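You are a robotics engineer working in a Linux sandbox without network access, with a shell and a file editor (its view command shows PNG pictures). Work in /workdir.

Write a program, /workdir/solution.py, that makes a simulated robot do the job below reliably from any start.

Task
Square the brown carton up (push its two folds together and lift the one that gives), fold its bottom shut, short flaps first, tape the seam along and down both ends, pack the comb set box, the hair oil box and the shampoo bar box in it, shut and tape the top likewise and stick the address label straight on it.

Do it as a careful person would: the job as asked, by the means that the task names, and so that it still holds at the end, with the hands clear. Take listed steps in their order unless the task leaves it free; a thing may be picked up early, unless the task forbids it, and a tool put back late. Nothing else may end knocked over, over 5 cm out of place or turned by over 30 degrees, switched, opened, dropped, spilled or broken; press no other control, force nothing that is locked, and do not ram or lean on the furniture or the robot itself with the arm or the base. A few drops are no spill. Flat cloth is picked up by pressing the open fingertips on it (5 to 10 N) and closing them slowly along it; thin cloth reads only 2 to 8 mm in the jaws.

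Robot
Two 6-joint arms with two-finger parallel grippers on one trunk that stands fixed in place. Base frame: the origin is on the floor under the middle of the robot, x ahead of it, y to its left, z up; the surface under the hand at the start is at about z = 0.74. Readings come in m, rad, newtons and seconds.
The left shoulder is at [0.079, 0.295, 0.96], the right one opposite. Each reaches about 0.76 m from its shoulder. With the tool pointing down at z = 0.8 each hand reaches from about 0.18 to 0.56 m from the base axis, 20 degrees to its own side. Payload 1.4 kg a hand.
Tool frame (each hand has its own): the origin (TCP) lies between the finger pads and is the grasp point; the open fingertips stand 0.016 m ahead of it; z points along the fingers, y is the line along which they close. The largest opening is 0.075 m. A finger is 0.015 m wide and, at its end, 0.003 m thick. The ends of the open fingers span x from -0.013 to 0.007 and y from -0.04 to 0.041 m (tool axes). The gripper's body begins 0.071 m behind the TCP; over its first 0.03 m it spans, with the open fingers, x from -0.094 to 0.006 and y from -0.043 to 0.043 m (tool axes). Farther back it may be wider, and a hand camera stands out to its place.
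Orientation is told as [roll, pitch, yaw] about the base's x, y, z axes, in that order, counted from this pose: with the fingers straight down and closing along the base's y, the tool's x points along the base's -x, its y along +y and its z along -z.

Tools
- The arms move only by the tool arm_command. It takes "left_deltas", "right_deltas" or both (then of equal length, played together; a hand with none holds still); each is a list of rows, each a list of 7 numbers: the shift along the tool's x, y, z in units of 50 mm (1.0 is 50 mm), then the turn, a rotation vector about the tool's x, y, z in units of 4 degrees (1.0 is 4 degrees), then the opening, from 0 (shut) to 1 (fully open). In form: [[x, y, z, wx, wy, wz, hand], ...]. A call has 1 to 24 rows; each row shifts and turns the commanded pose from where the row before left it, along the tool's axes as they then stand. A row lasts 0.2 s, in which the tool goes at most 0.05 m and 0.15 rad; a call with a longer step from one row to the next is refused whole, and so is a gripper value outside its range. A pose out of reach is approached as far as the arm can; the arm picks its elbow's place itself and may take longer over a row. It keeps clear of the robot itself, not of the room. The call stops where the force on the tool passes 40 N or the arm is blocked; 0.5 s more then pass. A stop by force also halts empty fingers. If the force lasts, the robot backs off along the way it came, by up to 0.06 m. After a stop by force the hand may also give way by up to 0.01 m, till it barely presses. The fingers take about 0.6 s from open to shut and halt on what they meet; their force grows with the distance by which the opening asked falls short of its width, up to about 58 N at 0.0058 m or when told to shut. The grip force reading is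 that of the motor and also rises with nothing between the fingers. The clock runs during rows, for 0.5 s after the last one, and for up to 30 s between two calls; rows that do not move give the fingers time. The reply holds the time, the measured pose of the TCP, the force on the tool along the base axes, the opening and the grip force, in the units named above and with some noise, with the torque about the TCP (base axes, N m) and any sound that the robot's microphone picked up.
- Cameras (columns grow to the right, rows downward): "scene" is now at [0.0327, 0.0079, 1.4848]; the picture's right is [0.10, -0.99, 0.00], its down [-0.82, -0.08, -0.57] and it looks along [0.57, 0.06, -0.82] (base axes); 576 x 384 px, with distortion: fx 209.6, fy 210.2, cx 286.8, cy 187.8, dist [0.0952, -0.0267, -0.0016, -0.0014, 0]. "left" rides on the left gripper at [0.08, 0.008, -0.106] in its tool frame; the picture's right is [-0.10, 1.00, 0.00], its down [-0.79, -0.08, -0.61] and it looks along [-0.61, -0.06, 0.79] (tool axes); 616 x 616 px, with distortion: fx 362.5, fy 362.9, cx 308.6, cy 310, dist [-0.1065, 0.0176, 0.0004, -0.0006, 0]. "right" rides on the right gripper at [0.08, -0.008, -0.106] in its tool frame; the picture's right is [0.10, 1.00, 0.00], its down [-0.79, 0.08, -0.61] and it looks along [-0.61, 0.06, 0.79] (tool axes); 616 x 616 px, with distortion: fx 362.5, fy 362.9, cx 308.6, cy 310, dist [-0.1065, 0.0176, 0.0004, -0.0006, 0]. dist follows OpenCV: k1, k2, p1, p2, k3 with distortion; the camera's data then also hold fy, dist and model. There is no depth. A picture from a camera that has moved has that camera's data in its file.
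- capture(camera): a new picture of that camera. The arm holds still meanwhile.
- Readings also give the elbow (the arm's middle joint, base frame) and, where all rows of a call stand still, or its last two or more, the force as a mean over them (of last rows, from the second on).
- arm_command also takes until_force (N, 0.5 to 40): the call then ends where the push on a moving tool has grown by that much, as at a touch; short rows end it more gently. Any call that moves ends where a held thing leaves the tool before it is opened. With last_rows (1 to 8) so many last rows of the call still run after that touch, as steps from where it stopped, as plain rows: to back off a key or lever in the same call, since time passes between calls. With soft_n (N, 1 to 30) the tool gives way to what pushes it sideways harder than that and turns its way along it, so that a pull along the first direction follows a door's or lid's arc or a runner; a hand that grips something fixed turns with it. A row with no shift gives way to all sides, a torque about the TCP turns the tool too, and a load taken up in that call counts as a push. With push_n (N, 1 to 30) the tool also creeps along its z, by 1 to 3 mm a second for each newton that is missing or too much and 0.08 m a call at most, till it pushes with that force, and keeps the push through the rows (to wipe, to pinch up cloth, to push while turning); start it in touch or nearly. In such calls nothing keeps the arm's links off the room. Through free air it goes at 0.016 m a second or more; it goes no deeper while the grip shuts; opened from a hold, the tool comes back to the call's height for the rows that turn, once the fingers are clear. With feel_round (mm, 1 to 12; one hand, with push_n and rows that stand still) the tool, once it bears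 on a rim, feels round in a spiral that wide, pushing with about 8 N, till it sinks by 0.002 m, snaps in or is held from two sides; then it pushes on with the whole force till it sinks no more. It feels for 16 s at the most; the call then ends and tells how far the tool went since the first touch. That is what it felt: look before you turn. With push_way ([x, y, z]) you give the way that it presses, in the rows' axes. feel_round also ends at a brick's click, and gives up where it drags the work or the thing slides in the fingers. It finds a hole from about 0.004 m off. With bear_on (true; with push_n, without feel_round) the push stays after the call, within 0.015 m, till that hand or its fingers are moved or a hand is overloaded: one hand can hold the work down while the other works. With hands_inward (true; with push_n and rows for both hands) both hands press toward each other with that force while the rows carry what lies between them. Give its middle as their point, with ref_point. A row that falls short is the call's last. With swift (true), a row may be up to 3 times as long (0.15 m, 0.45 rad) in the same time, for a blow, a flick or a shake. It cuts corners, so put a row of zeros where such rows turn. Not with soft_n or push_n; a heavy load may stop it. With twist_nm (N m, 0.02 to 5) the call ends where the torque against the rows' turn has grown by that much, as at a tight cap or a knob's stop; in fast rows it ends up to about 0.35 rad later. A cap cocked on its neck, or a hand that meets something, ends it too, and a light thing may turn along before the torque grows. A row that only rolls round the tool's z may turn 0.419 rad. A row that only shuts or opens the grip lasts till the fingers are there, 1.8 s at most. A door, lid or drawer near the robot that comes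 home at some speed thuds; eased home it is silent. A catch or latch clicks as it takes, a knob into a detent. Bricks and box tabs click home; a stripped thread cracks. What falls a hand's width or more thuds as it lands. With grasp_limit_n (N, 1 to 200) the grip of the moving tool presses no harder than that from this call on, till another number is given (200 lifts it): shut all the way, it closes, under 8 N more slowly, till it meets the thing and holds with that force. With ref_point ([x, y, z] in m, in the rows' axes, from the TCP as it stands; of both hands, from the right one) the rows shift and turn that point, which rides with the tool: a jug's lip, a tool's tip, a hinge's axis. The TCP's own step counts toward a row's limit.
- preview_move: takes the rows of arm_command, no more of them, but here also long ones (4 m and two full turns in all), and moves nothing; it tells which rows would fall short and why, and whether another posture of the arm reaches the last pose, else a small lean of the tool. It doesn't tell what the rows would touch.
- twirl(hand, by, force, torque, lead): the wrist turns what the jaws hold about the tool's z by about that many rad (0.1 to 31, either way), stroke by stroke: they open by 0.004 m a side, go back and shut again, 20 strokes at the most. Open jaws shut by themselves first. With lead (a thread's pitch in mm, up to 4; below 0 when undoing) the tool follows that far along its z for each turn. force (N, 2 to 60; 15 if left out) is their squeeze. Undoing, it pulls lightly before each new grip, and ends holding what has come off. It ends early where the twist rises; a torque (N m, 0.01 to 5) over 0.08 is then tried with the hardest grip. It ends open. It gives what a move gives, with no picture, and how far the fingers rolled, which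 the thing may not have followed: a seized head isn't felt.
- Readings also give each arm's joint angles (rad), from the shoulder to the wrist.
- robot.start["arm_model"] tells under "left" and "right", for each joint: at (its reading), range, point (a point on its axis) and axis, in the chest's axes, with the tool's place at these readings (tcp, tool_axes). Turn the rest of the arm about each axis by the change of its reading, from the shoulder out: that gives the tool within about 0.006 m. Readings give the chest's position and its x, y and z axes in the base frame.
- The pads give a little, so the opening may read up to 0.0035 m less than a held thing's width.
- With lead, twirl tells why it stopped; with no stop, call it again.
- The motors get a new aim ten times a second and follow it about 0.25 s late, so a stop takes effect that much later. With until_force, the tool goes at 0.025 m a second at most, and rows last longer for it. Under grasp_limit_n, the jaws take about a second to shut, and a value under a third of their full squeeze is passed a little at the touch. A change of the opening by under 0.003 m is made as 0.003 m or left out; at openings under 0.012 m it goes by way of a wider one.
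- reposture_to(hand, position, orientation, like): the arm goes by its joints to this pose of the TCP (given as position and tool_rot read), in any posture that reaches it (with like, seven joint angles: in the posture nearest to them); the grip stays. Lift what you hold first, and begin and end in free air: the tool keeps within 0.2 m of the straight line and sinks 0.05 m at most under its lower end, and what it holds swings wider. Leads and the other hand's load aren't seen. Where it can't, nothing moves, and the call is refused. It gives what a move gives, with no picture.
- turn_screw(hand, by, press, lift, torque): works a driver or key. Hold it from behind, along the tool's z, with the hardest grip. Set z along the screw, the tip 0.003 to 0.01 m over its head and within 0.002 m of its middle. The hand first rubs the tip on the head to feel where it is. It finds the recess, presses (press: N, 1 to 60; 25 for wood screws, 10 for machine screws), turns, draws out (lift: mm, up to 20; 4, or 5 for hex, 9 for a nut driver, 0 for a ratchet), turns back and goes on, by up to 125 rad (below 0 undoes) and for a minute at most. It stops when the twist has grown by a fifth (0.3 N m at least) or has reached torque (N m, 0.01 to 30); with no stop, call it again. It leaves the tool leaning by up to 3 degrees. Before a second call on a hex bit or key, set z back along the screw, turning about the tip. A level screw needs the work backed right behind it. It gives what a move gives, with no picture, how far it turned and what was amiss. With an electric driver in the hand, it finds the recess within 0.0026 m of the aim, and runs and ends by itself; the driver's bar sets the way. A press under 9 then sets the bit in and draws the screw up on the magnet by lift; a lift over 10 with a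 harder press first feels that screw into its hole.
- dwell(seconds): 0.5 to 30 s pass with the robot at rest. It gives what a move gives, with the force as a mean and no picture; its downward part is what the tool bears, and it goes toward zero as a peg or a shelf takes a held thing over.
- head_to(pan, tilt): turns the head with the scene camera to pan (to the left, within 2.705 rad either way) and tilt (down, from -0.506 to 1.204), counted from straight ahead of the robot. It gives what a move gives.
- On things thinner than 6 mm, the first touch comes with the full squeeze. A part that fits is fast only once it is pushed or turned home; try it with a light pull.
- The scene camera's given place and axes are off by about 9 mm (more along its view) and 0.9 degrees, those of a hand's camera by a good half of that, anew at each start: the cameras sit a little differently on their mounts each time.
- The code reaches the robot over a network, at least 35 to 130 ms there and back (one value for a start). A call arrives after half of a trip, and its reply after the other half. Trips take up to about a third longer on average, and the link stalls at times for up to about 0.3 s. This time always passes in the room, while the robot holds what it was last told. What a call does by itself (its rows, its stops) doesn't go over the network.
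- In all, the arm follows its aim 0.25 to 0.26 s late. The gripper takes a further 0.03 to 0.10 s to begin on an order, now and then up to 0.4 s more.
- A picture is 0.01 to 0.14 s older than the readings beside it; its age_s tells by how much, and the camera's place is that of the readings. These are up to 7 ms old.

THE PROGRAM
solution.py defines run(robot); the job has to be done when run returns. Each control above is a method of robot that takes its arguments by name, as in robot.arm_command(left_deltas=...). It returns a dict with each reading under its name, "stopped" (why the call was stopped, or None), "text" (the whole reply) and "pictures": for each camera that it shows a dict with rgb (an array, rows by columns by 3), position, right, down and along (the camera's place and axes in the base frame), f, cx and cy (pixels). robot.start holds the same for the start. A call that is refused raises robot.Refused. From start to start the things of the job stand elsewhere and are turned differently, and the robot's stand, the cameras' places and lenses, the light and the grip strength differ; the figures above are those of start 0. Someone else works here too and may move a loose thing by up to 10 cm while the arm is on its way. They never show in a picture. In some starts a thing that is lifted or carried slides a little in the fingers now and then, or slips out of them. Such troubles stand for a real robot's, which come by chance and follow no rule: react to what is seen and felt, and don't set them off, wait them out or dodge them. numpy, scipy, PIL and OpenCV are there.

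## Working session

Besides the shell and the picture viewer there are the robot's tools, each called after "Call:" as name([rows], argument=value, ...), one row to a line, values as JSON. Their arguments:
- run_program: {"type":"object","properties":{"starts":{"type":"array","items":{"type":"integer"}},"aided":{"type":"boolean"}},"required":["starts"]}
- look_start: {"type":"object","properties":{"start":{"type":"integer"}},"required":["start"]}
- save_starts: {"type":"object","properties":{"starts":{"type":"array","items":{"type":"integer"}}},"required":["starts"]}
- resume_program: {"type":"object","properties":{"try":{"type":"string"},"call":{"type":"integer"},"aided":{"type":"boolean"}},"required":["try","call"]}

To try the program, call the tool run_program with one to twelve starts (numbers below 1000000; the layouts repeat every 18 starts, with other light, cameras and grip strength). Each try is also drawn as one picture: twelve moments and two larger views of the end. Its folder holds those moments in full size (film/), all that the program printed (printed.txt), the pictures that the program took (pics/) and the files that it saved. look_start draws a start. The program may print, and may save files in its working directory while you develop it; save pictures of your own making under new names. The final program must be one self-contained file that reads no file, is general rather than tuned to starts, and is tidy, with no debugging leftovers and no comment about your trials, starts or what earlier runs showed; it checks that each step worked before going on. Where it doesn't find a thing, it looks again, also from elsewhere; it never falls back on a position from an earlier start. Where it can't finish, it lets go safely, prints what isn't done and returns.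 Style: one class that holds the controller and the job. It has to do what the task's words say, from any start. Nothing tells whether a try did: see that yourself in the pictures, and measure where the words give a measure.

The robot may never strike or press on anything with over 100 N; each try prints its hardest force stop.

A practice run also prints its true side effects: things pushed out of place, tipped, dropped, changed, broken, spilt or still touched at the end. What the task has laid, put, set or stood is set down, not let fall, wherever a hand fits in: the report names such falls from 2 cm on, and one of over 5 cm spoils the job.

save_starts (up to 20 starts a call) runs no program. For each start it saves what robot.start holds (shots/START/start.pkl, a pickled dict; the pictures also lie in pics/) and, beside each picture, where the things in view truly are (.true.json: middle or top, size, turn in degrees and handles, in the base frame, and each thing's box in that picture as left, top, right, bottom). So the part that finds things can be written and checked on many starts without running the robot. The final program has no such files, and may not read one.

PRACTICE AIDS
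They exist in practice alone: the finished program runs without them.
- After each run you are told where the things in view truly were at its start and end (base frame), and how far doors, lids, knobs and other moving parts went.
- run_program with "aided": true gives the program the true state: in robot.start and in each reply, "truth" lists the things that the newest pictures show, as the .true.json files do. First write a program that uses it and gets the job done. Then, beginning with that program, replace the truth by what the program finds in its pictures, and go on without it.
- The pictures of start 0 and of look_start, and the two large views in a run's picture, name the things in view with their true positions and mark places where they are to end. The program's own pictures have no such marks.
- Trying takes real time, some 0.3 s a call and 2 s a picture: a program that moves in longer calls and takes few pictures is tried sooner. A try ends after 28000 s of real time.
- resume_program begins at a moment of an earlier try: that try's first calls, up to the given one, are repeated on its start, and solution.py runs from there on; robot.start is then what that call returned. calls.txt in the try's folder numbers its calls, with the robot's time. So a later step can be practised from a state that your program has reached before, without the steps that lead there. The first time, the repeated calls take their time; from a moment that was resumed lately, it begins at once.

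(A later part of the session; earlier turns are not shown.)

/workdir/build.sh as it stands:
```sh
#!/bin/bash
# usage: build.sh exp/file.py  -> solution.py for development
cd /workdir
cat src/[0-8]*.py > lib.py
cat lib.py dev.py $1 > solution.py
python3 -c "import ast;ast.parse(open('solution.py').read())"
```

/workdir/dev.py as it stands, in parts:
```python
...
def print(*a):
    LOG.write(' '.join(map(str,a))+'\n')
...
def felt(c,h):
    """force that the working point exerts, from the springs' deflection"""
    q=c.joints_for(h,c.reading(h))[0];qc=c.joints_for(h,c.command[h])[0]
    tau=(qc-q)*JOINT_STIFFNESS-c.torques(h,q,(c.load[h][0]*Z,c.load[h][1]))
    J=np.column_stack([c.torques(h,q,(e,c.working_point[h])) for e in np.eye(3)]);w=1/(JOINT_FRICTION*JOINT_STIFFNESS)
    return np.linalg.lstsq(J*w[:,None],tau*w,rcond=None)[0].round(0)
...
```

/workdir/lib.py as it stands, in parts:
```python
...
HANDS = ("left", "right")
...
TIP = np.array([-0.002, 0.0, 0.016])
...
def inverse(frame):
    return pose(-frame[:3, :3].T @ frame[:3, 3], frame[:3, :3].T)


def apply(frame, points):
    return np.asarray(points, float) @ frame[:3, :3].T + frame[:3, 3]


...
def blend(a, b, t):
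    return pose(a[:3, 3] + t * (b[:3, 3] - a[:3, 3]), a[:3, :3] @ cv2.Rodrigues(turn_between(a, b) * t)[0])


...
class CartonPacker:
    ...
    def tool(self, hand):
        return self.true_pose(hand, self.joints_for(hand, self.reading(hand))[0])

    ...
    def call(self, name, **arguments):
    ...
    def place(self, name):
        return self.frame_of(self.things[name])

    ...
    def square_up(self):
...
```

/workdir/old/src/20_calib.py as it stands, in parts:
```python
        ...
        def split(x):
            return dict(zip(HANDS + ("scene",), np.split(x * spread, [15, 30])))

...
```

View /workdir/tmp/m.png

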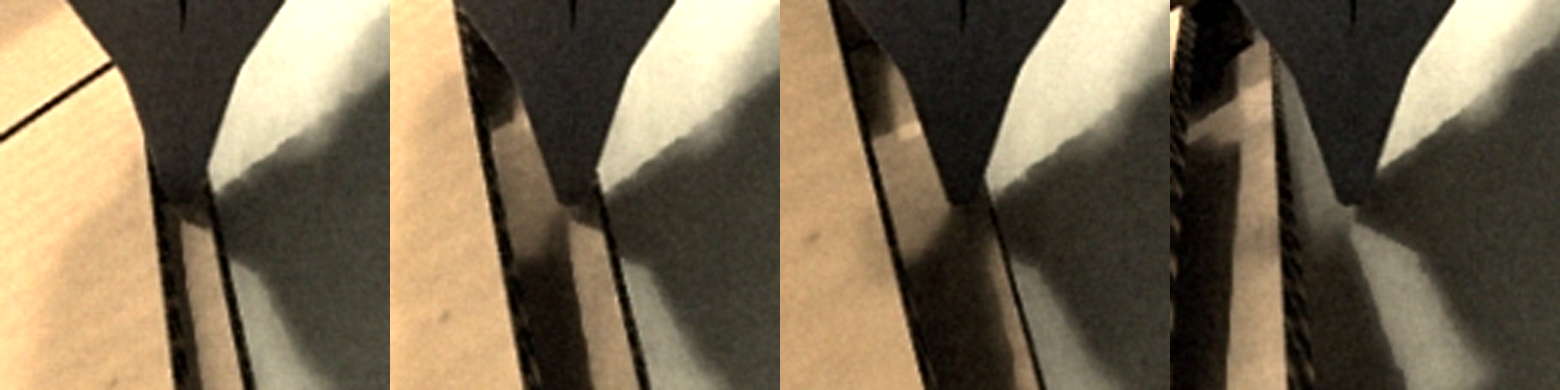

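```bash
cd /workdir && cat > exp/x.py <<'E'
RESUME='089_start125 1'
def experiment(c):
    mv=c.move
    def show():
        C=inverse(c.place('carton'));T={}
        for cam in('scene','left'):
            c.call('capture',camera=cam)
        print(*[f"{''.join(w[0] for w in n.split()[2:4])} {(apply(C,v['centre'])*1e3).round(0)} {v.get('now',0):.0f}" for n,v in sorted(c.truth.items()) if v['call']>=c.n-1 and n.split()[2:4] in(['front','bottom'],['front','top'],['back','wall'],['left','wall'])],'| tip',*[(apply(C,apply(c.tool(h),TIP+(0,-.0385*(h=='right'),0)))*1e3).round(0) for h in HANDS],C[:3,:3]@felt(c,'right'))
    def move(left=None,right=None,speed=1.0):
        if not c.rehearsing and isinstance(right,list) and len(right)==8 and speed==.4:
            show()
            for w in right[:3]: mv(right=w,speed=speed);show()
            for t in(.2,.4,.6,.8): mv(right=blend(right[2][0],right[3][0],t),speed=speed);show()
            raise SystemError
        return mv(left,right,speed)
    c.move=move
    with contextlib.suppress(SystemError): c.square_up()
E
./build.sh exp/x.py
```

```text
(no output)
```

Call:
resume_program(try="089_start125", call=100, aided=true)

```text
start 125: the program ran to its end; ended at 201 s after 50 calls; force stops 0; side effects: none; picture: runs/093_start125/film.png
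truly, at the start (base frame, m): brown carton middle [0.388, -0.263, 0.742], turned -122.0 degrees; comb set box middle [0.536, 0.074, 0.753], turned -146.0 degrees; brown carton inside top [0.351, -0.239, 0.828], turned -122.0 degrees; hair oil box middle [0.519, -0.074, 0.76], turned -131.0 degrees; shampoo bar box middle [0.552, -0.155, 0.756], turned -151.0 degrees; address label middle [0.675, -0.161, 0.815], turned -138.0 degrees; brown carton back wall middle [0.297, -0.407, 0.752], turned to 178.0 degrees (shut 90.0, open 0.0); brown carton back bottom flap middle [0.218, -0.356, 0.752], turned to 0.0 degrees (shut 90.0, open 0.0); brown carton back top flap middle [0.377, -0.457, 0.752], turned to 0.0 degrees (shut 90.0, open 0.0); brown carton left wall middle [0.407, -0.233, 0.749], turned to 2.0 degrees (shut 90.0, open 0.0); brown carton front bottom flap middle [0.309, -0.213, 0.742], turned to 0.0 degrees (shut 90.0, open 0.0); brown carton front top flap middle [0.468, -0.313, 0.742], turned to 0.0 degrees (shut 90.0, open 0.0); brown carton left bottom flap middle [0.331, -0.185, 0.749], turned to 0.0 degrees (shut 90.0, open 0.0); brown carton left top flap middle [0.483, -0.282, 0.749], turned to 0.0 degrees (shut 90.0, open 0.0); red tape gun middle [0.113, -0.566, 0.769], turned -34.0 degrees; carton leaflet middle [0.585, -0.616, 0.873], turned -152.0 degrees
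truly, at the end (base frame, m): comb set box middle [0.536, 0.074, 0.753], turned -146.0 degrees; brown carton inside top [0.372, -0.228, 0.846], turned -119.0 degrees; hair oil box middle [0.519, -0.074, 0.76], turned -131.0 degrees; shampoo bar box middle [0.552, -0.155, 0.756], turned -151.0 degrees; address label middle [0.675, -0.161, 0.815], turned -138.0 degrees; brown carton front bottom flap middle [0.335, -0.196, 0.759], turned to 0.1 degrees (shut 90.0, open 0.0); brown carton left bottom flap middle [0.355, -0.168, 0.774], turned to 0.3 degrees (shut 90.0, open 0.0); brown carton right bottom flap middle [0.238, -0.376, 0.744], turned to 1.3 degrees (shut 90.0, open 0.0); brown carton back bottom flap middle [0.251, -0.344, 0.759], turned to -1.1 degrees (shut 90.0, open 0.0); brown carton back wall middle [0.333, -0.391, 0.76], turned to 175.0 degrees (shut 90.0, open 0.0); brown carton left wall middle [0.434, -0.213, 0.776], turned to 5.0 degrees (shut 90.0, open 0.0); brown carton back top flap middle [0.415, -0.437, 0.763], turned to -1.0 degrees (shut 90.0, open 0.0); brown carton front top flap middle [0.499, -0.289, 0.763], turned to 0.4 degrees (shut 90.0, open 0.0); brown carton left top flap middle [0.512, -0.257, 0.778], turned to 0.1 degrees (shut 90.0, open 0.0); red tape gun middle [0.25, -0.679, 0.769], turned 39.0 degrees; carton leaflet middle [0.606, -0.622, 0.873], turned -149.0 degrees
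truly, parts that move: brown carton back wall turns from 90 (shut) to 0 (open) degrees: 178 at the start, 163.7 to 178 on the way, 175 at the end; brown carton back bottom flap turns from 90 (shut) to 0 (open) degrees: 0 at the start, -1.7 to 2.1 on the way, -1.1 at the end; brown carton back top flap turns from 90 (shut) to 0 (open) degrees: 0 at the start, -1.5 to 0 on the way, -1 at the end; brown carton left wall turns from 90 (shut) to 0 (open) degrees: 2 at the start, 2 to 16.3 on the way, 5 at the end; brown carton front bottom flap turns from 90 (shut) to 0 (open) degrees: 0 at the start, 0 to 0.8 on the way, 0.1 at the end; brown carton front top flap turns from 90 (shut) to 0 (open) degrees: 0 at the start, -0.1 to 0.4 on the way, 0.4 at the end; brown carton left bottom flap turns from 90 (shut) to 0 (open) degrees: 0 at the start, 0 to 0.8 on the way, 0.3 at the end; brown carton left top flap turns from 90 (shut) to 0 (open) degrees: 0 at the start, 0 to 0.1 on the way, 0.1 at the end
```

```bash
cd /workdir && grep "tip" runs/093_start125/log.txt | tr -s ' ' | sed 's/\.//g' | cut -c1-200
```

```text
bw [ 3 -172 12] 178 fb [-82 2 2] -0 lw [13 33 9] 2 | tip [-129 6 15] [ -31 -292 7] [ 0101 3604 -4 ]
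bw [ 6 -170 16] 176 fb [-81 3 2] -0 lw [14 35 11] 4 | tip [-129 6 15] [ -28 -288 11] [ 0101 3604 -1 ]
bw [ 8 -168 34] 170 fb [-80 3 2] -0 lw [14 37 20] 10 | tip [-128 6 15] [ -26 -286 30] [-0215 2226 1 ]
bw [ 7 -159 70] 164 fb [-78 5 7] 1 lw [11 43 46] 16 | tip [-126 6 15] [ -23 -277 62] [-0746 3073 2 ]
bw [ 3 -156 82] 164 fb [-78 6 11] 1 lw [ 7 47 59] 16 | tip [-125 7 15] [ -22 -275 71] [-0431 4451 1 ]
bw [ 3 -153 91] 164 fb [-76 7 14] 0 lw [ 4 49 69] 16 | tip [-125 7 15] [ -18 -272 77] [-0431 4451 4 ]
bw [ 24 -139 22] 175 fb [-77 28 16] 0 ft [110 36 24] 0 lw [14 65 36] 5 | tip [-127 8 12] [ -25 -251 92] [-0215 2226 1 ]
bw [ 24 -139 20] 175 fb [-78 28 19] 0 ft [110 36 23] 0 lw [15 66 36] 5 | tip [-127 8 12] [ -31 -238 104] [-0531 0847 0 ]
```

```bash
cd /workdir; ls; wc -l src/*; cat tmp/db.txt | tail -20
```

```text
b.sh
build.sh
dev.py
exp
final.sh
l.sh
lib.py
log.txt
old
p.sh
pics
runs
shots
solution.py
src
start0
steps.py
tmp
v.sh
   263 src/00_head.py
   248 src/10_motion.py
    74 src/15_travel.py
   126 src/20_calib.py
   263 src/25_things.py
    65 src/30_survey.py
   136 src/35_look.py
   164 src/38_plan.py
   199 src/40_square.py
    82 src/45_flaps.py
   197 src/50_tape.py
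   159 src/55_pack.py
   268 src/60_job.py
     4 src/90_run.py
  2248 total
   roll [ 0.41 -0.05  5.  ]
     station whole(0,) 1.66 [ 0.402 -0.027 -4.938]  6s
   slide_standing(0,) [ 0.    45.     0.45  -0.135  6.   ]
   slide_standing(0,) [-16.     60.      0.424  -0.073  46.642]
   lay('right',) [ 0.333 -0.491 33.182  0.   ]
   moved('move_gun', 0, None) [ 0.382 -0.347 -2.846 19.15  -3.196]
   108s
LAYOUT 16 [ 0.433 -0.042  8.101] gun [  0.448  -0.447 -10.793]
   moved('move_gun', 0, 'then') [ 0.38  -0.492 42.707  4.327 15.748  2.843]
   slide_flat [-0.063 13.284 17.372  0.497 -0.075 -9.363]
   stand_up [ 0.42 -0.06 12.   30.  ]
   slide_standing(0,) [ 0.    60.     0.417 -0.076 46.961]
   lay('right',) [ 0.38  -0.492 42.707  0.   ]
   roll [ 0.401 -0.103 14.895]
   roll [ 0.389 -0.098  7.644]
   slide_standing(0,) [ 0.    45.     0.464 -0.135  6.   ]
   slide_standing(0,) [-18.059  49.539   0.429  -0.077  46.17 ]
   lay('right',) [ 0.38  -0.492 42.707  0.   ]
   moved('move_gun', 0, None) [  0.448  -0.447 -10.793  13.      0.   ]
   145s
```

```bash
cd /workdir; cat src/00_head.py src/10_motion.py src/15_travel.py
```

```text
"""Square up, fold, tape, pack and label a brown carton with two arms.

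The robot first calibrates its arms and cameras against each other. It knows each thing as a set of boxes, whose
outline it fits to the pictures. Every step is rehearsed on that model, to choose where and how it can be done.
"""
import contextlib
import copy
import functools
import itertools
import re

import cv2
import numpy as np
from scipy.ndimage import binary_dilation, binary_fill_holes
from scipy.sparse import coo_matrix
from scipy.sparse.csgraph import connected_components
from scipy.spatial.transform import Rotation

X, Y, Z = np.eye(3)
CORNERS = np.array(list(itertools.product((-0.5, 0.5), repeat=3)))
TABLE = 0.74
MAP, CELL = ((-0.15, 1.0), (-0.85, 0.85)), 0.004

# The robot.
HANDS = ("left", "right")
CAMERAS = HANDS + ("scene",)
SIDE = {"left": 1.0, "right": -1.0}
TOOL_DOWN = np.diag([-1.0, 1.0, -1.0])
FULL_OPENING = 0.075
TIP = np.array([-0.002, 0.0, 0.016])
JOINT_LOW = np.array([-2.583, -1.536, 0.035, -1.536, 0.035, -2.059])
JOINT_HIGH = np.array([3.019, 2.059, 3.054, 1.536, 3.107, 2.059])
JOINT_FLEX = np.array([0, 0.0012, 0, 0.0075, 0.016, 0.016])
JOINT_STIFFNESS = np.array([80.0, 80.0, 80.0, 10.0, 10.0, 10.0])
JOINT_FRICTION = np.array([0.004, 0.010, 0.010, 0.007, 0.007, 0.006])
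TRUNK = ((-.07, 0, .828), (.46, .86, .076))

# Balls (x, y, z, radius) that fill the arm: a finger, from its pad; the hand, in the tool's frame; the wrist motor.
FINGER_BALLS = np.array([(-.002, .003, .011, .005), (-.008, .007, -.008, .008), (-.030, .007, -.016, .007),
                         (-.006, .011, -.032, .012), (-.055, .012, -.038, .011), (-.005, .014, -.058, .015),
                         (-.045, .014, -.060, .016), (-.080, .014, -.060, .016)])
HAND_BALLS = np.array([(-.062, 0, -.104, .038), (-.026, 0, -.104, .038), (-.044, 0, -.125, .036),
                       (-.044, 0, -.170, .034), (.035, 0, -.122, .012), (.083, 0, -.118, .021)])
WRIST_BALLS = np.array([(.045, 0, .031), (.080, 0, .033), (.050, .045, .032)])

# How far the true robot may differ from its readings: joint offsets, arm base, camera shift and camera turn.
ARM_SPREAD = [0.01, 0.012, 0.015, 0.04, 0.03, 0.04] + [0.015] * 3 + [0.004, 0.004, 0.008] + [0.006] * 3
ERROR_SPREAD = np.array(ARM_SPREAD * 2 + [0.007, 0.007, 0.012] + [0.01] * 3)

# Joint angles (degrees, the same for both arms) that show the table from all sides, high above the things on it.
REST = (0, -17, 103, 79, 90, 0)
SURVEY = ((12, -36, 154, 27, 67, 59), (-13, -39, 124, 66, 40, 66), (14, 2, 118, 36, 86, 109),
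          (30, -13, 88, 72, 75, 79), (23, 24, 95, 54, 87, 64), (42, -8, 117, 60, 106, 30),
          (25, 25, 88, 62, 88, 1), (39, -6, 146, -12, 101, -86), (6, 11, 108, 44, 76, -60),
          (22, 25, 87, 64, 89, -87), (17, 13, 86, 51, 77, -90), (20, -24, 97, 72, 95, -67))

# Places of the left wrist (the right one's are mirrored) from which the hands watch the work.
LOOKOUTS = ((0.22, 0.32, 1.2), (0.33, 0.22, 1.27), (0.30, 0.36, 1.12))

# Colours as (log red/green, log blue/green), counted from the table's.
COLOURS = {"table": [(0, 0)], "grey": [(-.05, .17)], "brown": [(.165, -.16)], "pink": [(.2, .21)],
           "orange": [(.29, -.42), (.37, -.7), (.42, -1.0)], "yellow": [(.12, -.55), (.19, -.9), (.26, -1.3)],
           "teal": [(-.35, .15), (-.8, .17)], "red": [(.7, .05), (1.1, .03)]}
LOOKS = {"carton": ("brown",), "comb set box": ("teal",), "hair oil box": ("orange",), "shampoo bar box": ("pink",),
         "label": ("white",), "gun": ("red", "pink")}

# The things. The carton's length lies along its seam; its flaps count near, left, far, right.
LENGTH, WIDTH, HEIGHT, FLAP, BOARD = 0.240, 0.170, 0.101, 0.0845, 0.004
ANGLES = {"corner": 6, "near": 7, "left": 8, "far": 9, "right": 10}
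BOXES = {"comb set box": (.048, .150, .026), "hair oil box": (.042, .125, .040), "shampoo bar box": (.054, .078, .032)}
LABEL = (.114, .076, .001)
FEEDER = ((.026, 0, -.0378), (.118, .120, .0745))
HUB, ROLLER, HANDLE, GRIP = np.array([(.039, .009, .0555), (.142, -.053, .029), (-.085, -.018, .0325), (-.06, -.018, .022)])
GUN_BALLS = np.array([(x, y, z, .013) for x, y in ((.142, -.053), (.125, -.03)) for z in (.012, .042)]
                     + [(.038 + .03 * np.cos(a), .008 + .03 * np.sin(a), .027, .028) for a in np.arange(6) * np.pi / 3]
                     + [(x, -.018, .029, .016) for x in (-.05, -.08, -.11, -.14)])
ON_TABLE = np.array([.01, .01, 0, 0, 0, 5])
LEAFLET = (.420, .285, 18)
GUN_WEIGHT, GUN_CENTRE, GUN_HEIGHT, HANDLE_END = 4.2, np.array([.03, -.005, .027]), 0.057, 0.065

# The job. A crease springs back to a part of the angle at which it was held; boxes go to the far wall (1), the near
# wall (-1) or between the two; the fingertips reach so deep below a box's top.
SPRING, CLAMP, TAPING_GRIP = 0.675, 5.0, (180, -15)
WALL = {"comb set box": 1, "hair oil box": -1, "shampoo bar box": 0}
DEPTH = {"comb set box": 0.017, "hair oil box": 0.017, "shampoo bar box": 0.012}
ENDS, TILT = (0, 180), (0, -25, 25)
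BOX_GRIP = {"along": (0, -0.015, 0.015), "lean": (16, 6, 24), "tilt": (0, -15, 15)}
MOST_STRAIN, TRIES = 8.0, 5
STANDING = ("upside down", "upright")
STATIONS = {"squaring": (0.47, -0.04, 0), "upside down": (0.42, -0.06, 12),
            "taping": (0.415, -0.075, 48), "turning": (0.41, -0.05, 5), "packing": (0.42, -0.04, 5),
            "upright": (0.45, -0.135, 6), "gun": (0.38, -0.53, 45), "flipping": (0.41, -0.42, 185),
            "aside": (0.42, 0.42, 0)}
ASKEW = np.array([0.06, 0.12, 8]) / 45
CHANGING = ("aim", "opening", "push", "load", "carried", "working_point", "held", "grasp", "things", "stance", "touched",
            "gun_home")


def unit(v):
    v = np.asarray(v, float)
    return v / np.linalg.norm(v)


def rot(axis, degrees):
    return cv2.Rodrigues(unit(axis) * np.radians(degrees))[0]


def pose(position=(0, 0, 0), rotation=np.eye(3)):
    frame = np.eye(4)
    frame[:3, :3] = rotation
    frame[:3, 3] = position
    return frame


def on_table(x, y, yaw):
    return pose((x, y, TABLE), rot(Z, yaw))


def yaw_of(frame):
    return np.degrees(np.arctan2(frame[1, 0], frame[0, 0]))


def wrapped(degrees, period=360):
    return (degrees + period / 2) % period - period / 2


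def inverse(frame):
    return pose(-frame[:3, :3].T @ frame[:3, 3], frame[:3, :3].T)


def apply(frame, points):
    return np.asarray(points, float) @ frame[:3, :3].T + frame[:3, 3]


def shifted(frame, shift):
    return pose(frame[:3, 3] + np.asarray(shift, float), frame[:3, :3])


def turn_between(a, b):
    """Rotation vector, in the axes of frame a, that turns it into frame b."""
    return Rotation.from_matrix(a[:3, :3].T @ b[:3, :3]).as_rotvec()


def blend(a, b, t):
    return pose(a[:3, 3] + t * (b[:3, 3] - a[:3, 3]), a[:3, :3] @ cv2.Rodrigues(turn_between(a, b) * t)[0])


def tool_axes(fingers, camera_side):
    """Tool rotation with z along `fingers` and x (the camera's side) towards `camera_side`."""
    z = unit(fingers)
    x = unit(np.asarray(camera_side, float) - z * np.dot(z, camera_side))
    return np.column_stack([x, np.cross(z, x), z])


def down(yaw=0.0, lean=0.0):
    """Fingers down, turned by yaw, their tips leaning away from the camera's side by lean (degrees)."""
    return rot(Z, yaw) @ rot(Y, -lean) @ TOOL_DOWN


def tip_at(point, rotation):
    """Tool pose that puts the fingertips at a point."""
    return pose(np.asarray(point, float) - rotation @ TIP, rotation)


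def touch(frame, point, rotation, force=(0, 0, 0), finger=0):
    """Waypoint with the fingertips at a point of a frame, exerting a force; finger ±1 means one open finger's tip."""
    return frame @ tip_at(point, rotation) @ pose(-0.0385 * finger * Y), frame[:3, :3] @ force


def solids(boxes):
    """Frames and sizes of a list of boxes, as two arrays."""
    return np.array([b[0] for b in boxes]).reshape(-1, 4, 4), np.array([b[1] for b in boxes], float).reshape(-1, 3)


def distances(points, frames, sizes):
    """Distance of each point from each box (negative inside)."""
    beyond = np.abs(np.einsum("mji,nmj->nmi", frames[:, :3, :3], points[:, None] - frames[:, :3, 3])) - sizes / 2
    return np.linalg.norm(np.maximum(beyond, 0), axis=2) + np.minimum(beyond.max(axis=2), 0)


def first_hit(origin, lines, frames, sizes):
    """How far each line runs from its origin before it meets one of the boxes."""
    start = np.einsum("mji,...mj->...mi", frames[:, :3, :3], origin[..., None, :] - frames[:, :3, 3])
    along = (lines @ frames[:, :3, :3]).transpose(1, 0, 2) + 1e-12
    a, b = (-sizes / 2 - start) / along, (sizes / 2 - start) / along
    enter, leave = np.minimum(a, b).max(2), np.maximum(a, b).min(2)
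    return np.where((enter <= leave) & (enter > 0), enter, np.inf).min(1, initial=np.inf)


def edge_points(sizes, step):
    """Points along the edges of boxes: the box of each, its place in that box and the edge's direction."""
    found = []
    for index, size in enumerate(sizes):
        for axis in np.flatnonzero(size > 0.008):
            count = int(size[axis] / step) + 1
            grid = [(np.arange(count) + 0.5) / count - 0.5 if i == axis else (-0.5, 0.5) for i in range(3)]
            found += [(index, *(size * p), axis) for p in itertools.product(*grid)]
    found = np.array(found)
    return found[:, 0].astype(int), found[:, 1:4], np.eye(3)[found[:, 4].astype(int)]


def placed(frames, points):
    """Each point moved by its own frame."""
    return np.einsum("nij,nj->ni", frames[:, :3, :3], points) + frames[:, :3, 3]


def newton_step(residuals, x, nudge=1e-4):
    """One Gauss-Newton step towards the least squares of a function."""
    here = residuals(x)
    slopes = np.column_stack([(residuals(x + nudge * e) - here) / nudge for e in np.eye(len(x))])
    return -np.linalg.solve(slopes.T @ slopes, slopes.T @ here)


def minimise(cost, start, low, high, enough=-np.inf, finest=0.03):
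    """Pattern search within bounds; cost(x, best) may give up as soon as it is past the best so far."""
    chance, x, best, stride = np.random.default_rng(0), start, cost(start, np.inf), 0.32
    while stride > finest and best > enough:
        before, axes = best, np.eye(len(x))
        for way in np.vstack([axes, -axes, chance.normal(size=(2 * len(x), len(x))) / 2]):
            trial = np.clip(x + stride * (high - low) * way, low, high)
            value = cost(trial, best) if best > enough and np.any(trial != x) else best
            if value < best:
                x, best = trial, value
        if before - best < 0.02 * abs(before) + 0.01:
            stride /= 2
    return x, best


class Failed(Exception):
    """A step of the job could not be done."""


class CartonPacker:
    def __init__(self, robot):
        self.robot = robot
        self.state = robot.start
        self.chest = np.array(self.state["chest position"], float)
        self.command = {h: self.reading(h) for h in HANDS}
        self.aim = dict(self.command)
        self.opening = {h: self.width(h) for h in HANDS}
        self.push = {h: np.zeros(3) for h in HANDS}
        self.drag = {h: np.zeros(6) for h in HANDS}
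        self.errors = self.split_errors(np.zeros(len(ERROR_SPREAD)))
        self.mount = {h: inverse(self.command[h]) @ self.given_frame(self.state["pictures"][h]) for h in HANDS}
        self.table_colour = {}
        self.working_point = {h: TIP for h in HANDS}
        self.load = {h: (0.0, TIP) for h in HANDS}
        self.carried = {h: np.zeros((0, 4)) for h in HANDS}
        self.things = {}
        self.colours = dict(LOOKS)
        self.fixtures = {}
        self.table_corner = None
        self.stance = "lying"
        self.held = {h: None for h in HANDS}
        self.grasp = {h: np.eye(4) for h in HANDS}
        self.gun_home = None
        self.sounds, self.lost = "", None
        self.creased = set()
        self.last_seen = {}
        self.leeway, self.astray = 0.012, set()
        self.touched = ()
        self.rehearsing = False
        self.strains, self.tolerated = {}, np.inf

    # ------------------------------------------------------------------ kinematics

    def reading(self, hand):
        turn = Rotation.from_euler("xyz", self.state[hand + "_tool_rot"]).as_matrix()
        return pose(self.state[hand + "_position"], turn @ TOOL_DOWN)

    def force(self, hand):
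        return np.array(self.state[hand + "_contact_force"], float)

    def width(self, hand):
        return self.state[hand + "_gripper_width"]

    def links(self, hand, q):
        """Tool pose for joint angles, with a point and the axis of every joint."""
        side = SIDE[hand]
        offsets = ((0.06, 0.3 * side, 0), (0.02, 0, 0), (0, 0, 0.264), (-0.06, 0, 0.245), (0, 0, -0.074), (0, 0, 0))
        local_axes = (-side * Z, Y, Y, Y, side * X, side * Z)
        point, turn, points, axes = self.chest, np.eye(3), [], []
        for offset, axis, angle in zip(offsets, local_axes, q - (0, 0, 0, np.pi, np.pi / 2, 0)):
            point = point + turn @ offset
            points.append(point)
            axes.append(turn @ axis)
            turn = turn @ cv2.Rodrigues(axis * angle)[0]
        turn = turn @ TOOL_DOWN
        return pose(point + turn @ (0.044, 0, 0.1663), turn), np.array(points), np.array(axes)

    def joints_for(self, hand, frame):
        """Joint angles for a tool pose and their least distance from a limit (negative: out of reach)."""
        side = SIDE[hand]
        wrist = apply(frame, (-0.044, 0, -0.1663)) - self.chest - (0.06, 0.3 * side, 0)
        azimuth = np.arctan2(wrist[1], wrist[0])
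        c, s = np.cos(azimuth), np.sin(azimuth)
        m = np.array([[c, s, 0], [-s, c, 0], [0, 0, 1]]) @ frame[:3, :3] @ TOOL_DOWN
        pitch = np.pi + np.arctan2(m[0, 2], m[2, 2])
        if pitch > 1.7 * np.pi:
            pitch -= 2 * np.pi
        sway = -np.arcsin(np.clip(m[1, 2], -1, 1))
        roll = np.arctan2(m[1, 0], m[1, 1])
        out = np.hypot(wrist[0], wrist[1]) - 0.02 - 0.074 * np.sin(pitch)
        up = wrist[2] - 0.074 * np.cos(pitch)
        upper, fore = 0.264, np.hypot(0.245, 0.06)
        cosine = (out ** 2 + up ** 2 - upper ** 2 - fore ** 2) / (2 * upper * fore)
        bend = np.arccos(np.clip(cosine, -1, 1))
        shoulder = np.arctan2(out, up) - np.arctan2(fore * np.sin(bend), upper + fore * np.cos(bend))
        elbow = bend + np.arctan2(0.06, 0.245)
        q = np.array([-side * azimuth, shoulder, elbow, pitch - shoulder - elbow, np.pi / 2 + side * sway, side * roll])
        margin = min(np.min(q - JOINT_LOW), np.min(JOINT_HIGH - q), 4 * (0.985 - cosine))
        return q, margin

    def torques(self, hand, q, *loads):
        """Joint torques from forces, each given with its point of attack in the tool's frame."""
        frame, points, axes = self.links(hand, q)
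        return np.sum(axes * sum(np.cross(apply(frame, at) - points, force) for force, at in loads), axis=1)

    def sag(self, hand, q):
        """How far the weight of the hand and its load bends each joint beyond its reading."""
        weight, centre = self.load[hand]
        return JOINT_FLEX * self.torques(hand, q, (-11.0 * Z, (-0.04, 0, -0.13)), (-weight * Z, centre))

    def true_pose(self, hand, q, errors=None):
        errors = self.errors[hand] if errors is None else errors
        return shifted(self.links(hand, q + errors[:6] + self.sag(hand, q))[0], errors[6:9])

    def motor_angles(self, hand, frame):
        """Joint readings at which the tool truly has this pose."""
        q = self.joints_for(hand, shifted(frame, -self.errors[hand][6:9]))[0]
        return q - self.errors[hand][:6] - self.sag(hand, q)

    def tool(self, hand):
        return self.true_pose(hand, self.joints_for(hand, self.reading(hand))[0])

    def reach(self, hand, frames):
        """The least margin to the joints' limits over these tool poses."""
        worst = np.inf
        for frame in frames:
            q, margin = self.joints_for(hand, shifted(frame, -self.errors[hand][6:9]))
            q = q - self.errors[hand][:6]
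            worst = min(worst, margin, np.min(q - JOINT_LOW), np.min(JOINT_HIGH - q))
        return worst

    def balls(self, hand, frame, opening, loaded=True):
        """Centres and radii of balls that fill an arm, from the fingertips to the upper arm."""
        q = self.joints_for(hand, frame)[0]
        _, points, axes = self.links(hand, q)
        finger = FINGER_BALLS + (0, max(opening, self.size(self.held[hand])[0]) / 2, 0, 0)
        on_tool = np.vstack([finger, finger * (1, -1, 1, 1), HAND_BALLS] + [self.carried[hand]] * loaded)
        shoulder, elbow, fore, wrist = points[1:5]
        motor = wrist + np.outer(WRIST_BALLS[:, 0], SIDE[hand] * axes[4]) + np.outer(WRIST_BALLS[:, 1], unit(fore - wrist))
        arm = np.vstack([np.linspace(fore, elbow, 6), np.linspace(elbow, shoulder, 6)[1:4]])
        radii = np.r_[on_tool[:, 3], WRIST_BALLS[:, 2], .042, .032, .03, .032, .04, .045, .04, .04, .04]
        return np.vstack([apply(frame, on_tool[:, :3]), motor, arm]), radii

    def body_gap(self, hand, frame, arm):
        """Spare room between an arm's balls and the trunk, the head's column and the arm's own foot.

        The robot also minds that room itself, at the pose that it takes itself to have.
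        """
        def gap(centres, radii):
            trunk = distances(centres, *solids([(pose(TRUNK[0]), TRUNK[1])]))[:, 0]
            column = np.hypot(centres[:, 0] + 0.04, centres[:, 1]) - 0.025
            from_foot = centres - (0.06, 0.3 * SIDE[hand], 0.965)
            foot = np.linalg.norm(np.c_[from_foot[:, :2], np.maximum(from_foot[:, 2], 0)], axis=1) - 0.055
            return np.min((np.minimum.reduce([trunk, column, foot]) - radii)[:-8])

        if gap(*arm) > 0.06:
            return gap(*arm) - self.leeway
        centres, radii = self.balls(hand, self.commanded(hand, frame), self.opening[hand], False)
        return min(gap(*arm), gap(centres, radii + self.leeway - 0.009 * (np.arange(len(radii)) < 2 * len(FINGER_BALLS))))

    @staticmethod
    def gap_between(one, other):
        return np.min(np.linalg.norm(one[0][:, None] - other[0], axis=2) - one[1][:, None] - other[1])

    # ------------------------------------------------------------------ motion

    def call(self, name, **arguments):
        if self.rehearsing:
            return self.state
        try:
            reply = getattr(self.robot, name)(**arguments)
        except self.robot.Refused as refusal:
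            raise Failed(f"the robot refused a call ({refusal})") from None
        self.sounds += "".join(line for line in reply["text"].splitlines() if line.startswith("heard"))
        if "time_s" in reply:
            self.state = reply
        return reply

    def check(self, condition, complaint):
        if not (condition or self.rehearsing):
            raise Failed(complaint)

    def wait(self, seconds):
        self.call("dwell", seconds=seconds)

    def grip(self, hand, opening, force=200):
        """Work the fingers alone, and wait till they are there."""
        self.opening[hand] = opening
        self.send({hand + "_deltas": [[0] * 6 + [opening / FULL_OPENING]], "grasp_limit_n": force})

    def both(self, path, speed=1.0):
        """Move both hands, each along the path that a function gives for its side."""
        self.move(path(SIDE["left"]), path(SIDE["right"]), speed)

    def move(self, left=None, right=None, speed=1.0):
        """Lead the hands through waypoints.

        A waypoint is a tool pose, an opening (m), a force for the fingertips to exert (N), or a tuple of these.
        """
        paths = {h: p if isinstance(p, list) else [p] for h, p in zip(HANDS, (left, right)) if p is not None}
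        rows = {h: [] for h in paths}
        at = {h: (self.opening[h], self.push[h], self.aim[h]) for h in paths}
        for i in range(max(map(len, paths.values()))):
            goals, count = {h: list(at[h]) for h in paths}, 1
            for h, path in paths.items():
                entry = path[min(i, len(path) - 1)]
                for part in entry if isinstance(entry, tuple) else (entry,):
                    goals[h][np.ndim(part)] = part
                size = max(np.linalg.norm(goals[h][2][:3, 3] - at[h][2][:3, 3]) / 0.035,
                           np.linalg.norm(turn_between(at[h][2], goals[h][2])) / 0.11)
                size += np.linalg.norm(goals[h][1] - at[h][1]) / 6
                count = max(count, int(np.ceil(size / (2.5 if self.rehearsing else speed) - 1e-6)))
            for h in paths:
                for t in np.arange(1, count + 1) / count:
                    rows[h].append((goals[h][0], at[h][1] + t * (goals[h][1] - at[h][1]), blend(at[h][2], goals[h][2], t)))
            at = goals
        (self.judge if self.rehearsing else self.play)(rows)

    def play(self, rows):
        """Send rows of (opening, force, pose)."""
        for first in range(0, len(next(iter(rows.values()))), 24):
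            deltas, sent = {h + "_deltas": [] for h in rows}, {h: [] for h in rows}
            for h, listed in rows.items():
                before = self.motor_angles(h, self.aim[h])
                for self.opening[h], self.push[h], self.aim[h] in listed[first:first + 24]:
                    q = self.motor_angles(h, self.aim[h])
                    self.drag[h] = np.clip(self.drag[h] + 2 * (q - before), -JOINT_FRICTION, JOINT_FRICTION)
                    deltas[h + "_deltas"].append(self.row(h, q))
                    sent[h].append((self.opening[h], self.push[h], self.command[h]))
                    before = q
            self.send(deltas, sent)

    def send(self, deltas, sent=None):
        """Make a call of rows. Where it is cut short, work out from what was sent how the robot is now commanded."""
        reply = self.call("arm_command", **deltas)
        why = reply["stopped"] or "".join(re.findall(".*out of reach.*", reply["text"]))
        if not why:
            return
        row = re.search(r"row (\d+)", why)
        for h in sent if sent and row else ():
            self.opening[h], self.push[h], self.command[h] = sent[h][min(int(row[1]), len(sent[h])) - 1]
        for h in HANDS:
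            if reply["stopped"]:
                self.command[h], self.push[h], self.astray = self.reading(h), np.zeros(3), set()
            elif f"{h} hand" in why:
                self.command[h] = self.links(h, self.pushing(h, self.joints_for(h, self.reading(h))[0]))[0]
                self.astray.add(h)
            if reply["stopped"] or h + "_deltas" in deltas:
                self.aim[h], self.drag[h] = self.tool(h), np.zeros(6)
        self.leeway += 0.002 * ("would meet" in why)
        raise Failed(f"the arms were stopped ({why.split(';')[0]})")

    def pushing(self, hand, q):
        """The joint angles to command, for the soft joints to bear the load and exert the force at these."""
        weight, centre = self.load[hand]
        return q + self.torques(hand, q, (self.push[hand], self.working_point[hand]), (weight * Z, centre)) / JOINT_STIFFNESS

    def row(self, hand, q):
        """The row that commands these joint readings, with allowance for friction and for the force to exert."""
        q = self.pushing(hand, q) + self.drag[hand]
        frame = self.links(hand, np.clip(q, JOINT_LOW + 0.002, JOINT_HIGH - 0.002))[0]
        shift = apply(inverse(self.command[hand]), frame[:3, 3])
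        turn = turn_between(self.command[hand], frame)
        part = 1 / max(1.0, np.linalg.norm(shift) / 0.049, np.linalg.norm(turn) / 0.148)
        self.command[hand] = blend(self.command[hand], frame, part)
        opening = np.clip(self.opening[hand] / FULL_OPENING, 0, 1)
        return [float(v) for v in (*(part * shift / 0.05), *(part * np.degrees(turn) / 4), opening)]

    def commanded(self, hand, frame):
        """The pose that the robot takes itself to be told, for the tool to have this one."""
        return self.links(hand, self.pushing(hand, self.motor_angles(hand, frame)))[0]

    def follow(self, hand, path, slack, complaint, speed=1.0):
        """Lead a hand through waypoints, as long as it keeps up with them."""
        for waypoint in path:
            self.move(**{hand: waypoint}, speed=speed)
            self.check(np.linalg.norm(self.miss(hand)) < slack, complaint)

    def miss(self, hand):
        """Where the working point is, counted from where it is meant to be."""
        if self.rehearsing:
            return np.zeros(3)
        return apply(self.tool(hand), self.working_point[hand]) - apply(self.aim[hand], self.working_point[hand])

    def settle(self, *hands, tolerance=0.0012):
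        """In free air, take up what the joints' friction has left of the last motion."""
        for _ in range(4):
            off = [h for h in hands if np.linalg.norm(self.miss(h)) > tolerance]
            if not off:
                return
            deltas = {}
            for h in off:
                wanted = self.motor_angles(h, self.aim[h])
                lag = wanted - self.joints_for(h, self.reading(h))[0]
                self.drag[h] = np.clip(self.drag[h] + lag, -JOINT_FRICTION - 0.03, JOINT_FRICTION + 0.03)
                deltas[h + "_deltas"] = [self.row(h, wanted)]
            self.send(deltas)


    # ------------------------------------------------------------------ ways through free air

    def by_joints(self, hand, start, end):
        """Tool poses on the way that turns every joint evenly, from one set of angles to another."""
        count = int(np.abs(start - end).max() / 0.095) + 1
        return (self.true_pose(hand, start + (end - start) * t) for t in np.arange(1, count + 1) / count)

    def way(self, hand, goal, opening):
        """Joint angles that lead to a goal clear of everything known, or None. A tree of ways grows from each end."""
        other, boxes, ends = HANDS[hand == "left"], self.surroundings(), (self.aim[hand], goal)
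        other = self.balls(other, self.aim[other], self.opening[other])

        def gaps(frame):
            centres, radii = self.balls(hand, frame, opening)
            return np.r_[self.gap_between((centres, radii), other) - self.leeway, self.body_gap(hand, frame, (centres, radii)),
                         np.min(distances(centres, *boxes) - radii[:, None], axis=0)]

        def clear(frame):
            needed = [gap + 0.1 * max(0.02, np.linalg.norm(frame[:3, 3] - end[:3, 3])) - 0.005 for gap, end in zip(tight, ends)]
            return np.all(gaps(frame) > np.minimum(np.minimum(*needed), 0.022))

        def free(start, end):
            return all(map(clear, self.by_joints(hand, start, end)))

        tight, chance = [gaps(end) for end in ends], np.random.default_rng(0)
        trees = [[[self.motor_angles(hand, end)]] for end in ends]
        for i in range(2500):
            branch = trees[i % 2][chance.integers(len(trees[i % 2]))]
            if i:
                stride = chance.choice((0.04, 0.1, 0.25))
                frame = self.true_pose(hand, branch[-1] + chance.normal(size=6) * stride * chance.integers(2))
                frame = shifted(frame, (chance.normal(size=3) + 0.7 * Z) * stride / 4)
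                q = self.motor_angles(hand, frame)
                if self.reach(hand, [frame]) < 0.04 or not free(branch[-1], q):
                    continue
                branch = branch + [q]
                trees[i % 2].append(branch)
            facing = min(trees[1 - i % 2], key=lambda b: np.linalg.norm(b[-1] - branch[-1]))
            if free(branch[-1], facing[-1]):
                stops = (branch + facing[::-1])[::-1 if i % 2 else 1]
                for k in range(len(stops) - 2, 0, -1):
                    if free(stops[k - 1], stops[k + 1]):
                        del stops[k]
                return stops
        return None

    def travel(self, hand, goal, opening=None):
        """Go to a pose through free air, with a short halt at each bend of the way."""
        opening = self.opening[hand] if opening is None else opening
        if self.rehearsing:
            return self.judge({hand: [(opening, 0 * Z, goal)]})
        for tries_left in (2, 1, 0):
            narrow = min(opening, self.opening[hand])
            stops = self.way(hand, goal, narrow)
            self.check(stops, f"the {hand} arm finds no free way")
            legs = [list(self.by_joints(hand, start, end)) for start, end in zip(stops, stops[1:])]
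            path = [frame for leg in legs for frame in leg + leg[-1:]][:-2]
            try:
                return self.move(**{hand: [(frame, narrow, 0 * Z) for frame in path] + [(goal, opening, 0 * Z)]}, speed=1.25)
            except Failed:
                if self.state["stopped"] or not tries_left:
                    raise

    def regain_command(self, hand):
        """A pose out of reach leaves the robot with a command that is not known; tell it the present one outright."""
        frame = self.command[hand]
        lag = self.joints_for(hand, frame)[0] - self.pushing(hand, self.joints_for(hand, self.reading(hand))[0])
        if hand not in self.astray and np.abs(lag).max() < 0.045:
            return
        with contextlib.suppress(Failed):
            self.call("reposture_to", hand=hand, position=frame[:3, 3].tolist(), like=self.state[hand + "_joint angles"],
                      orientation=Rotation.from_matrix(frame[:3, :3] @ TOOL_DOWN).as_euler("xyz").tolist())
            self.astray.discard(hand)
```

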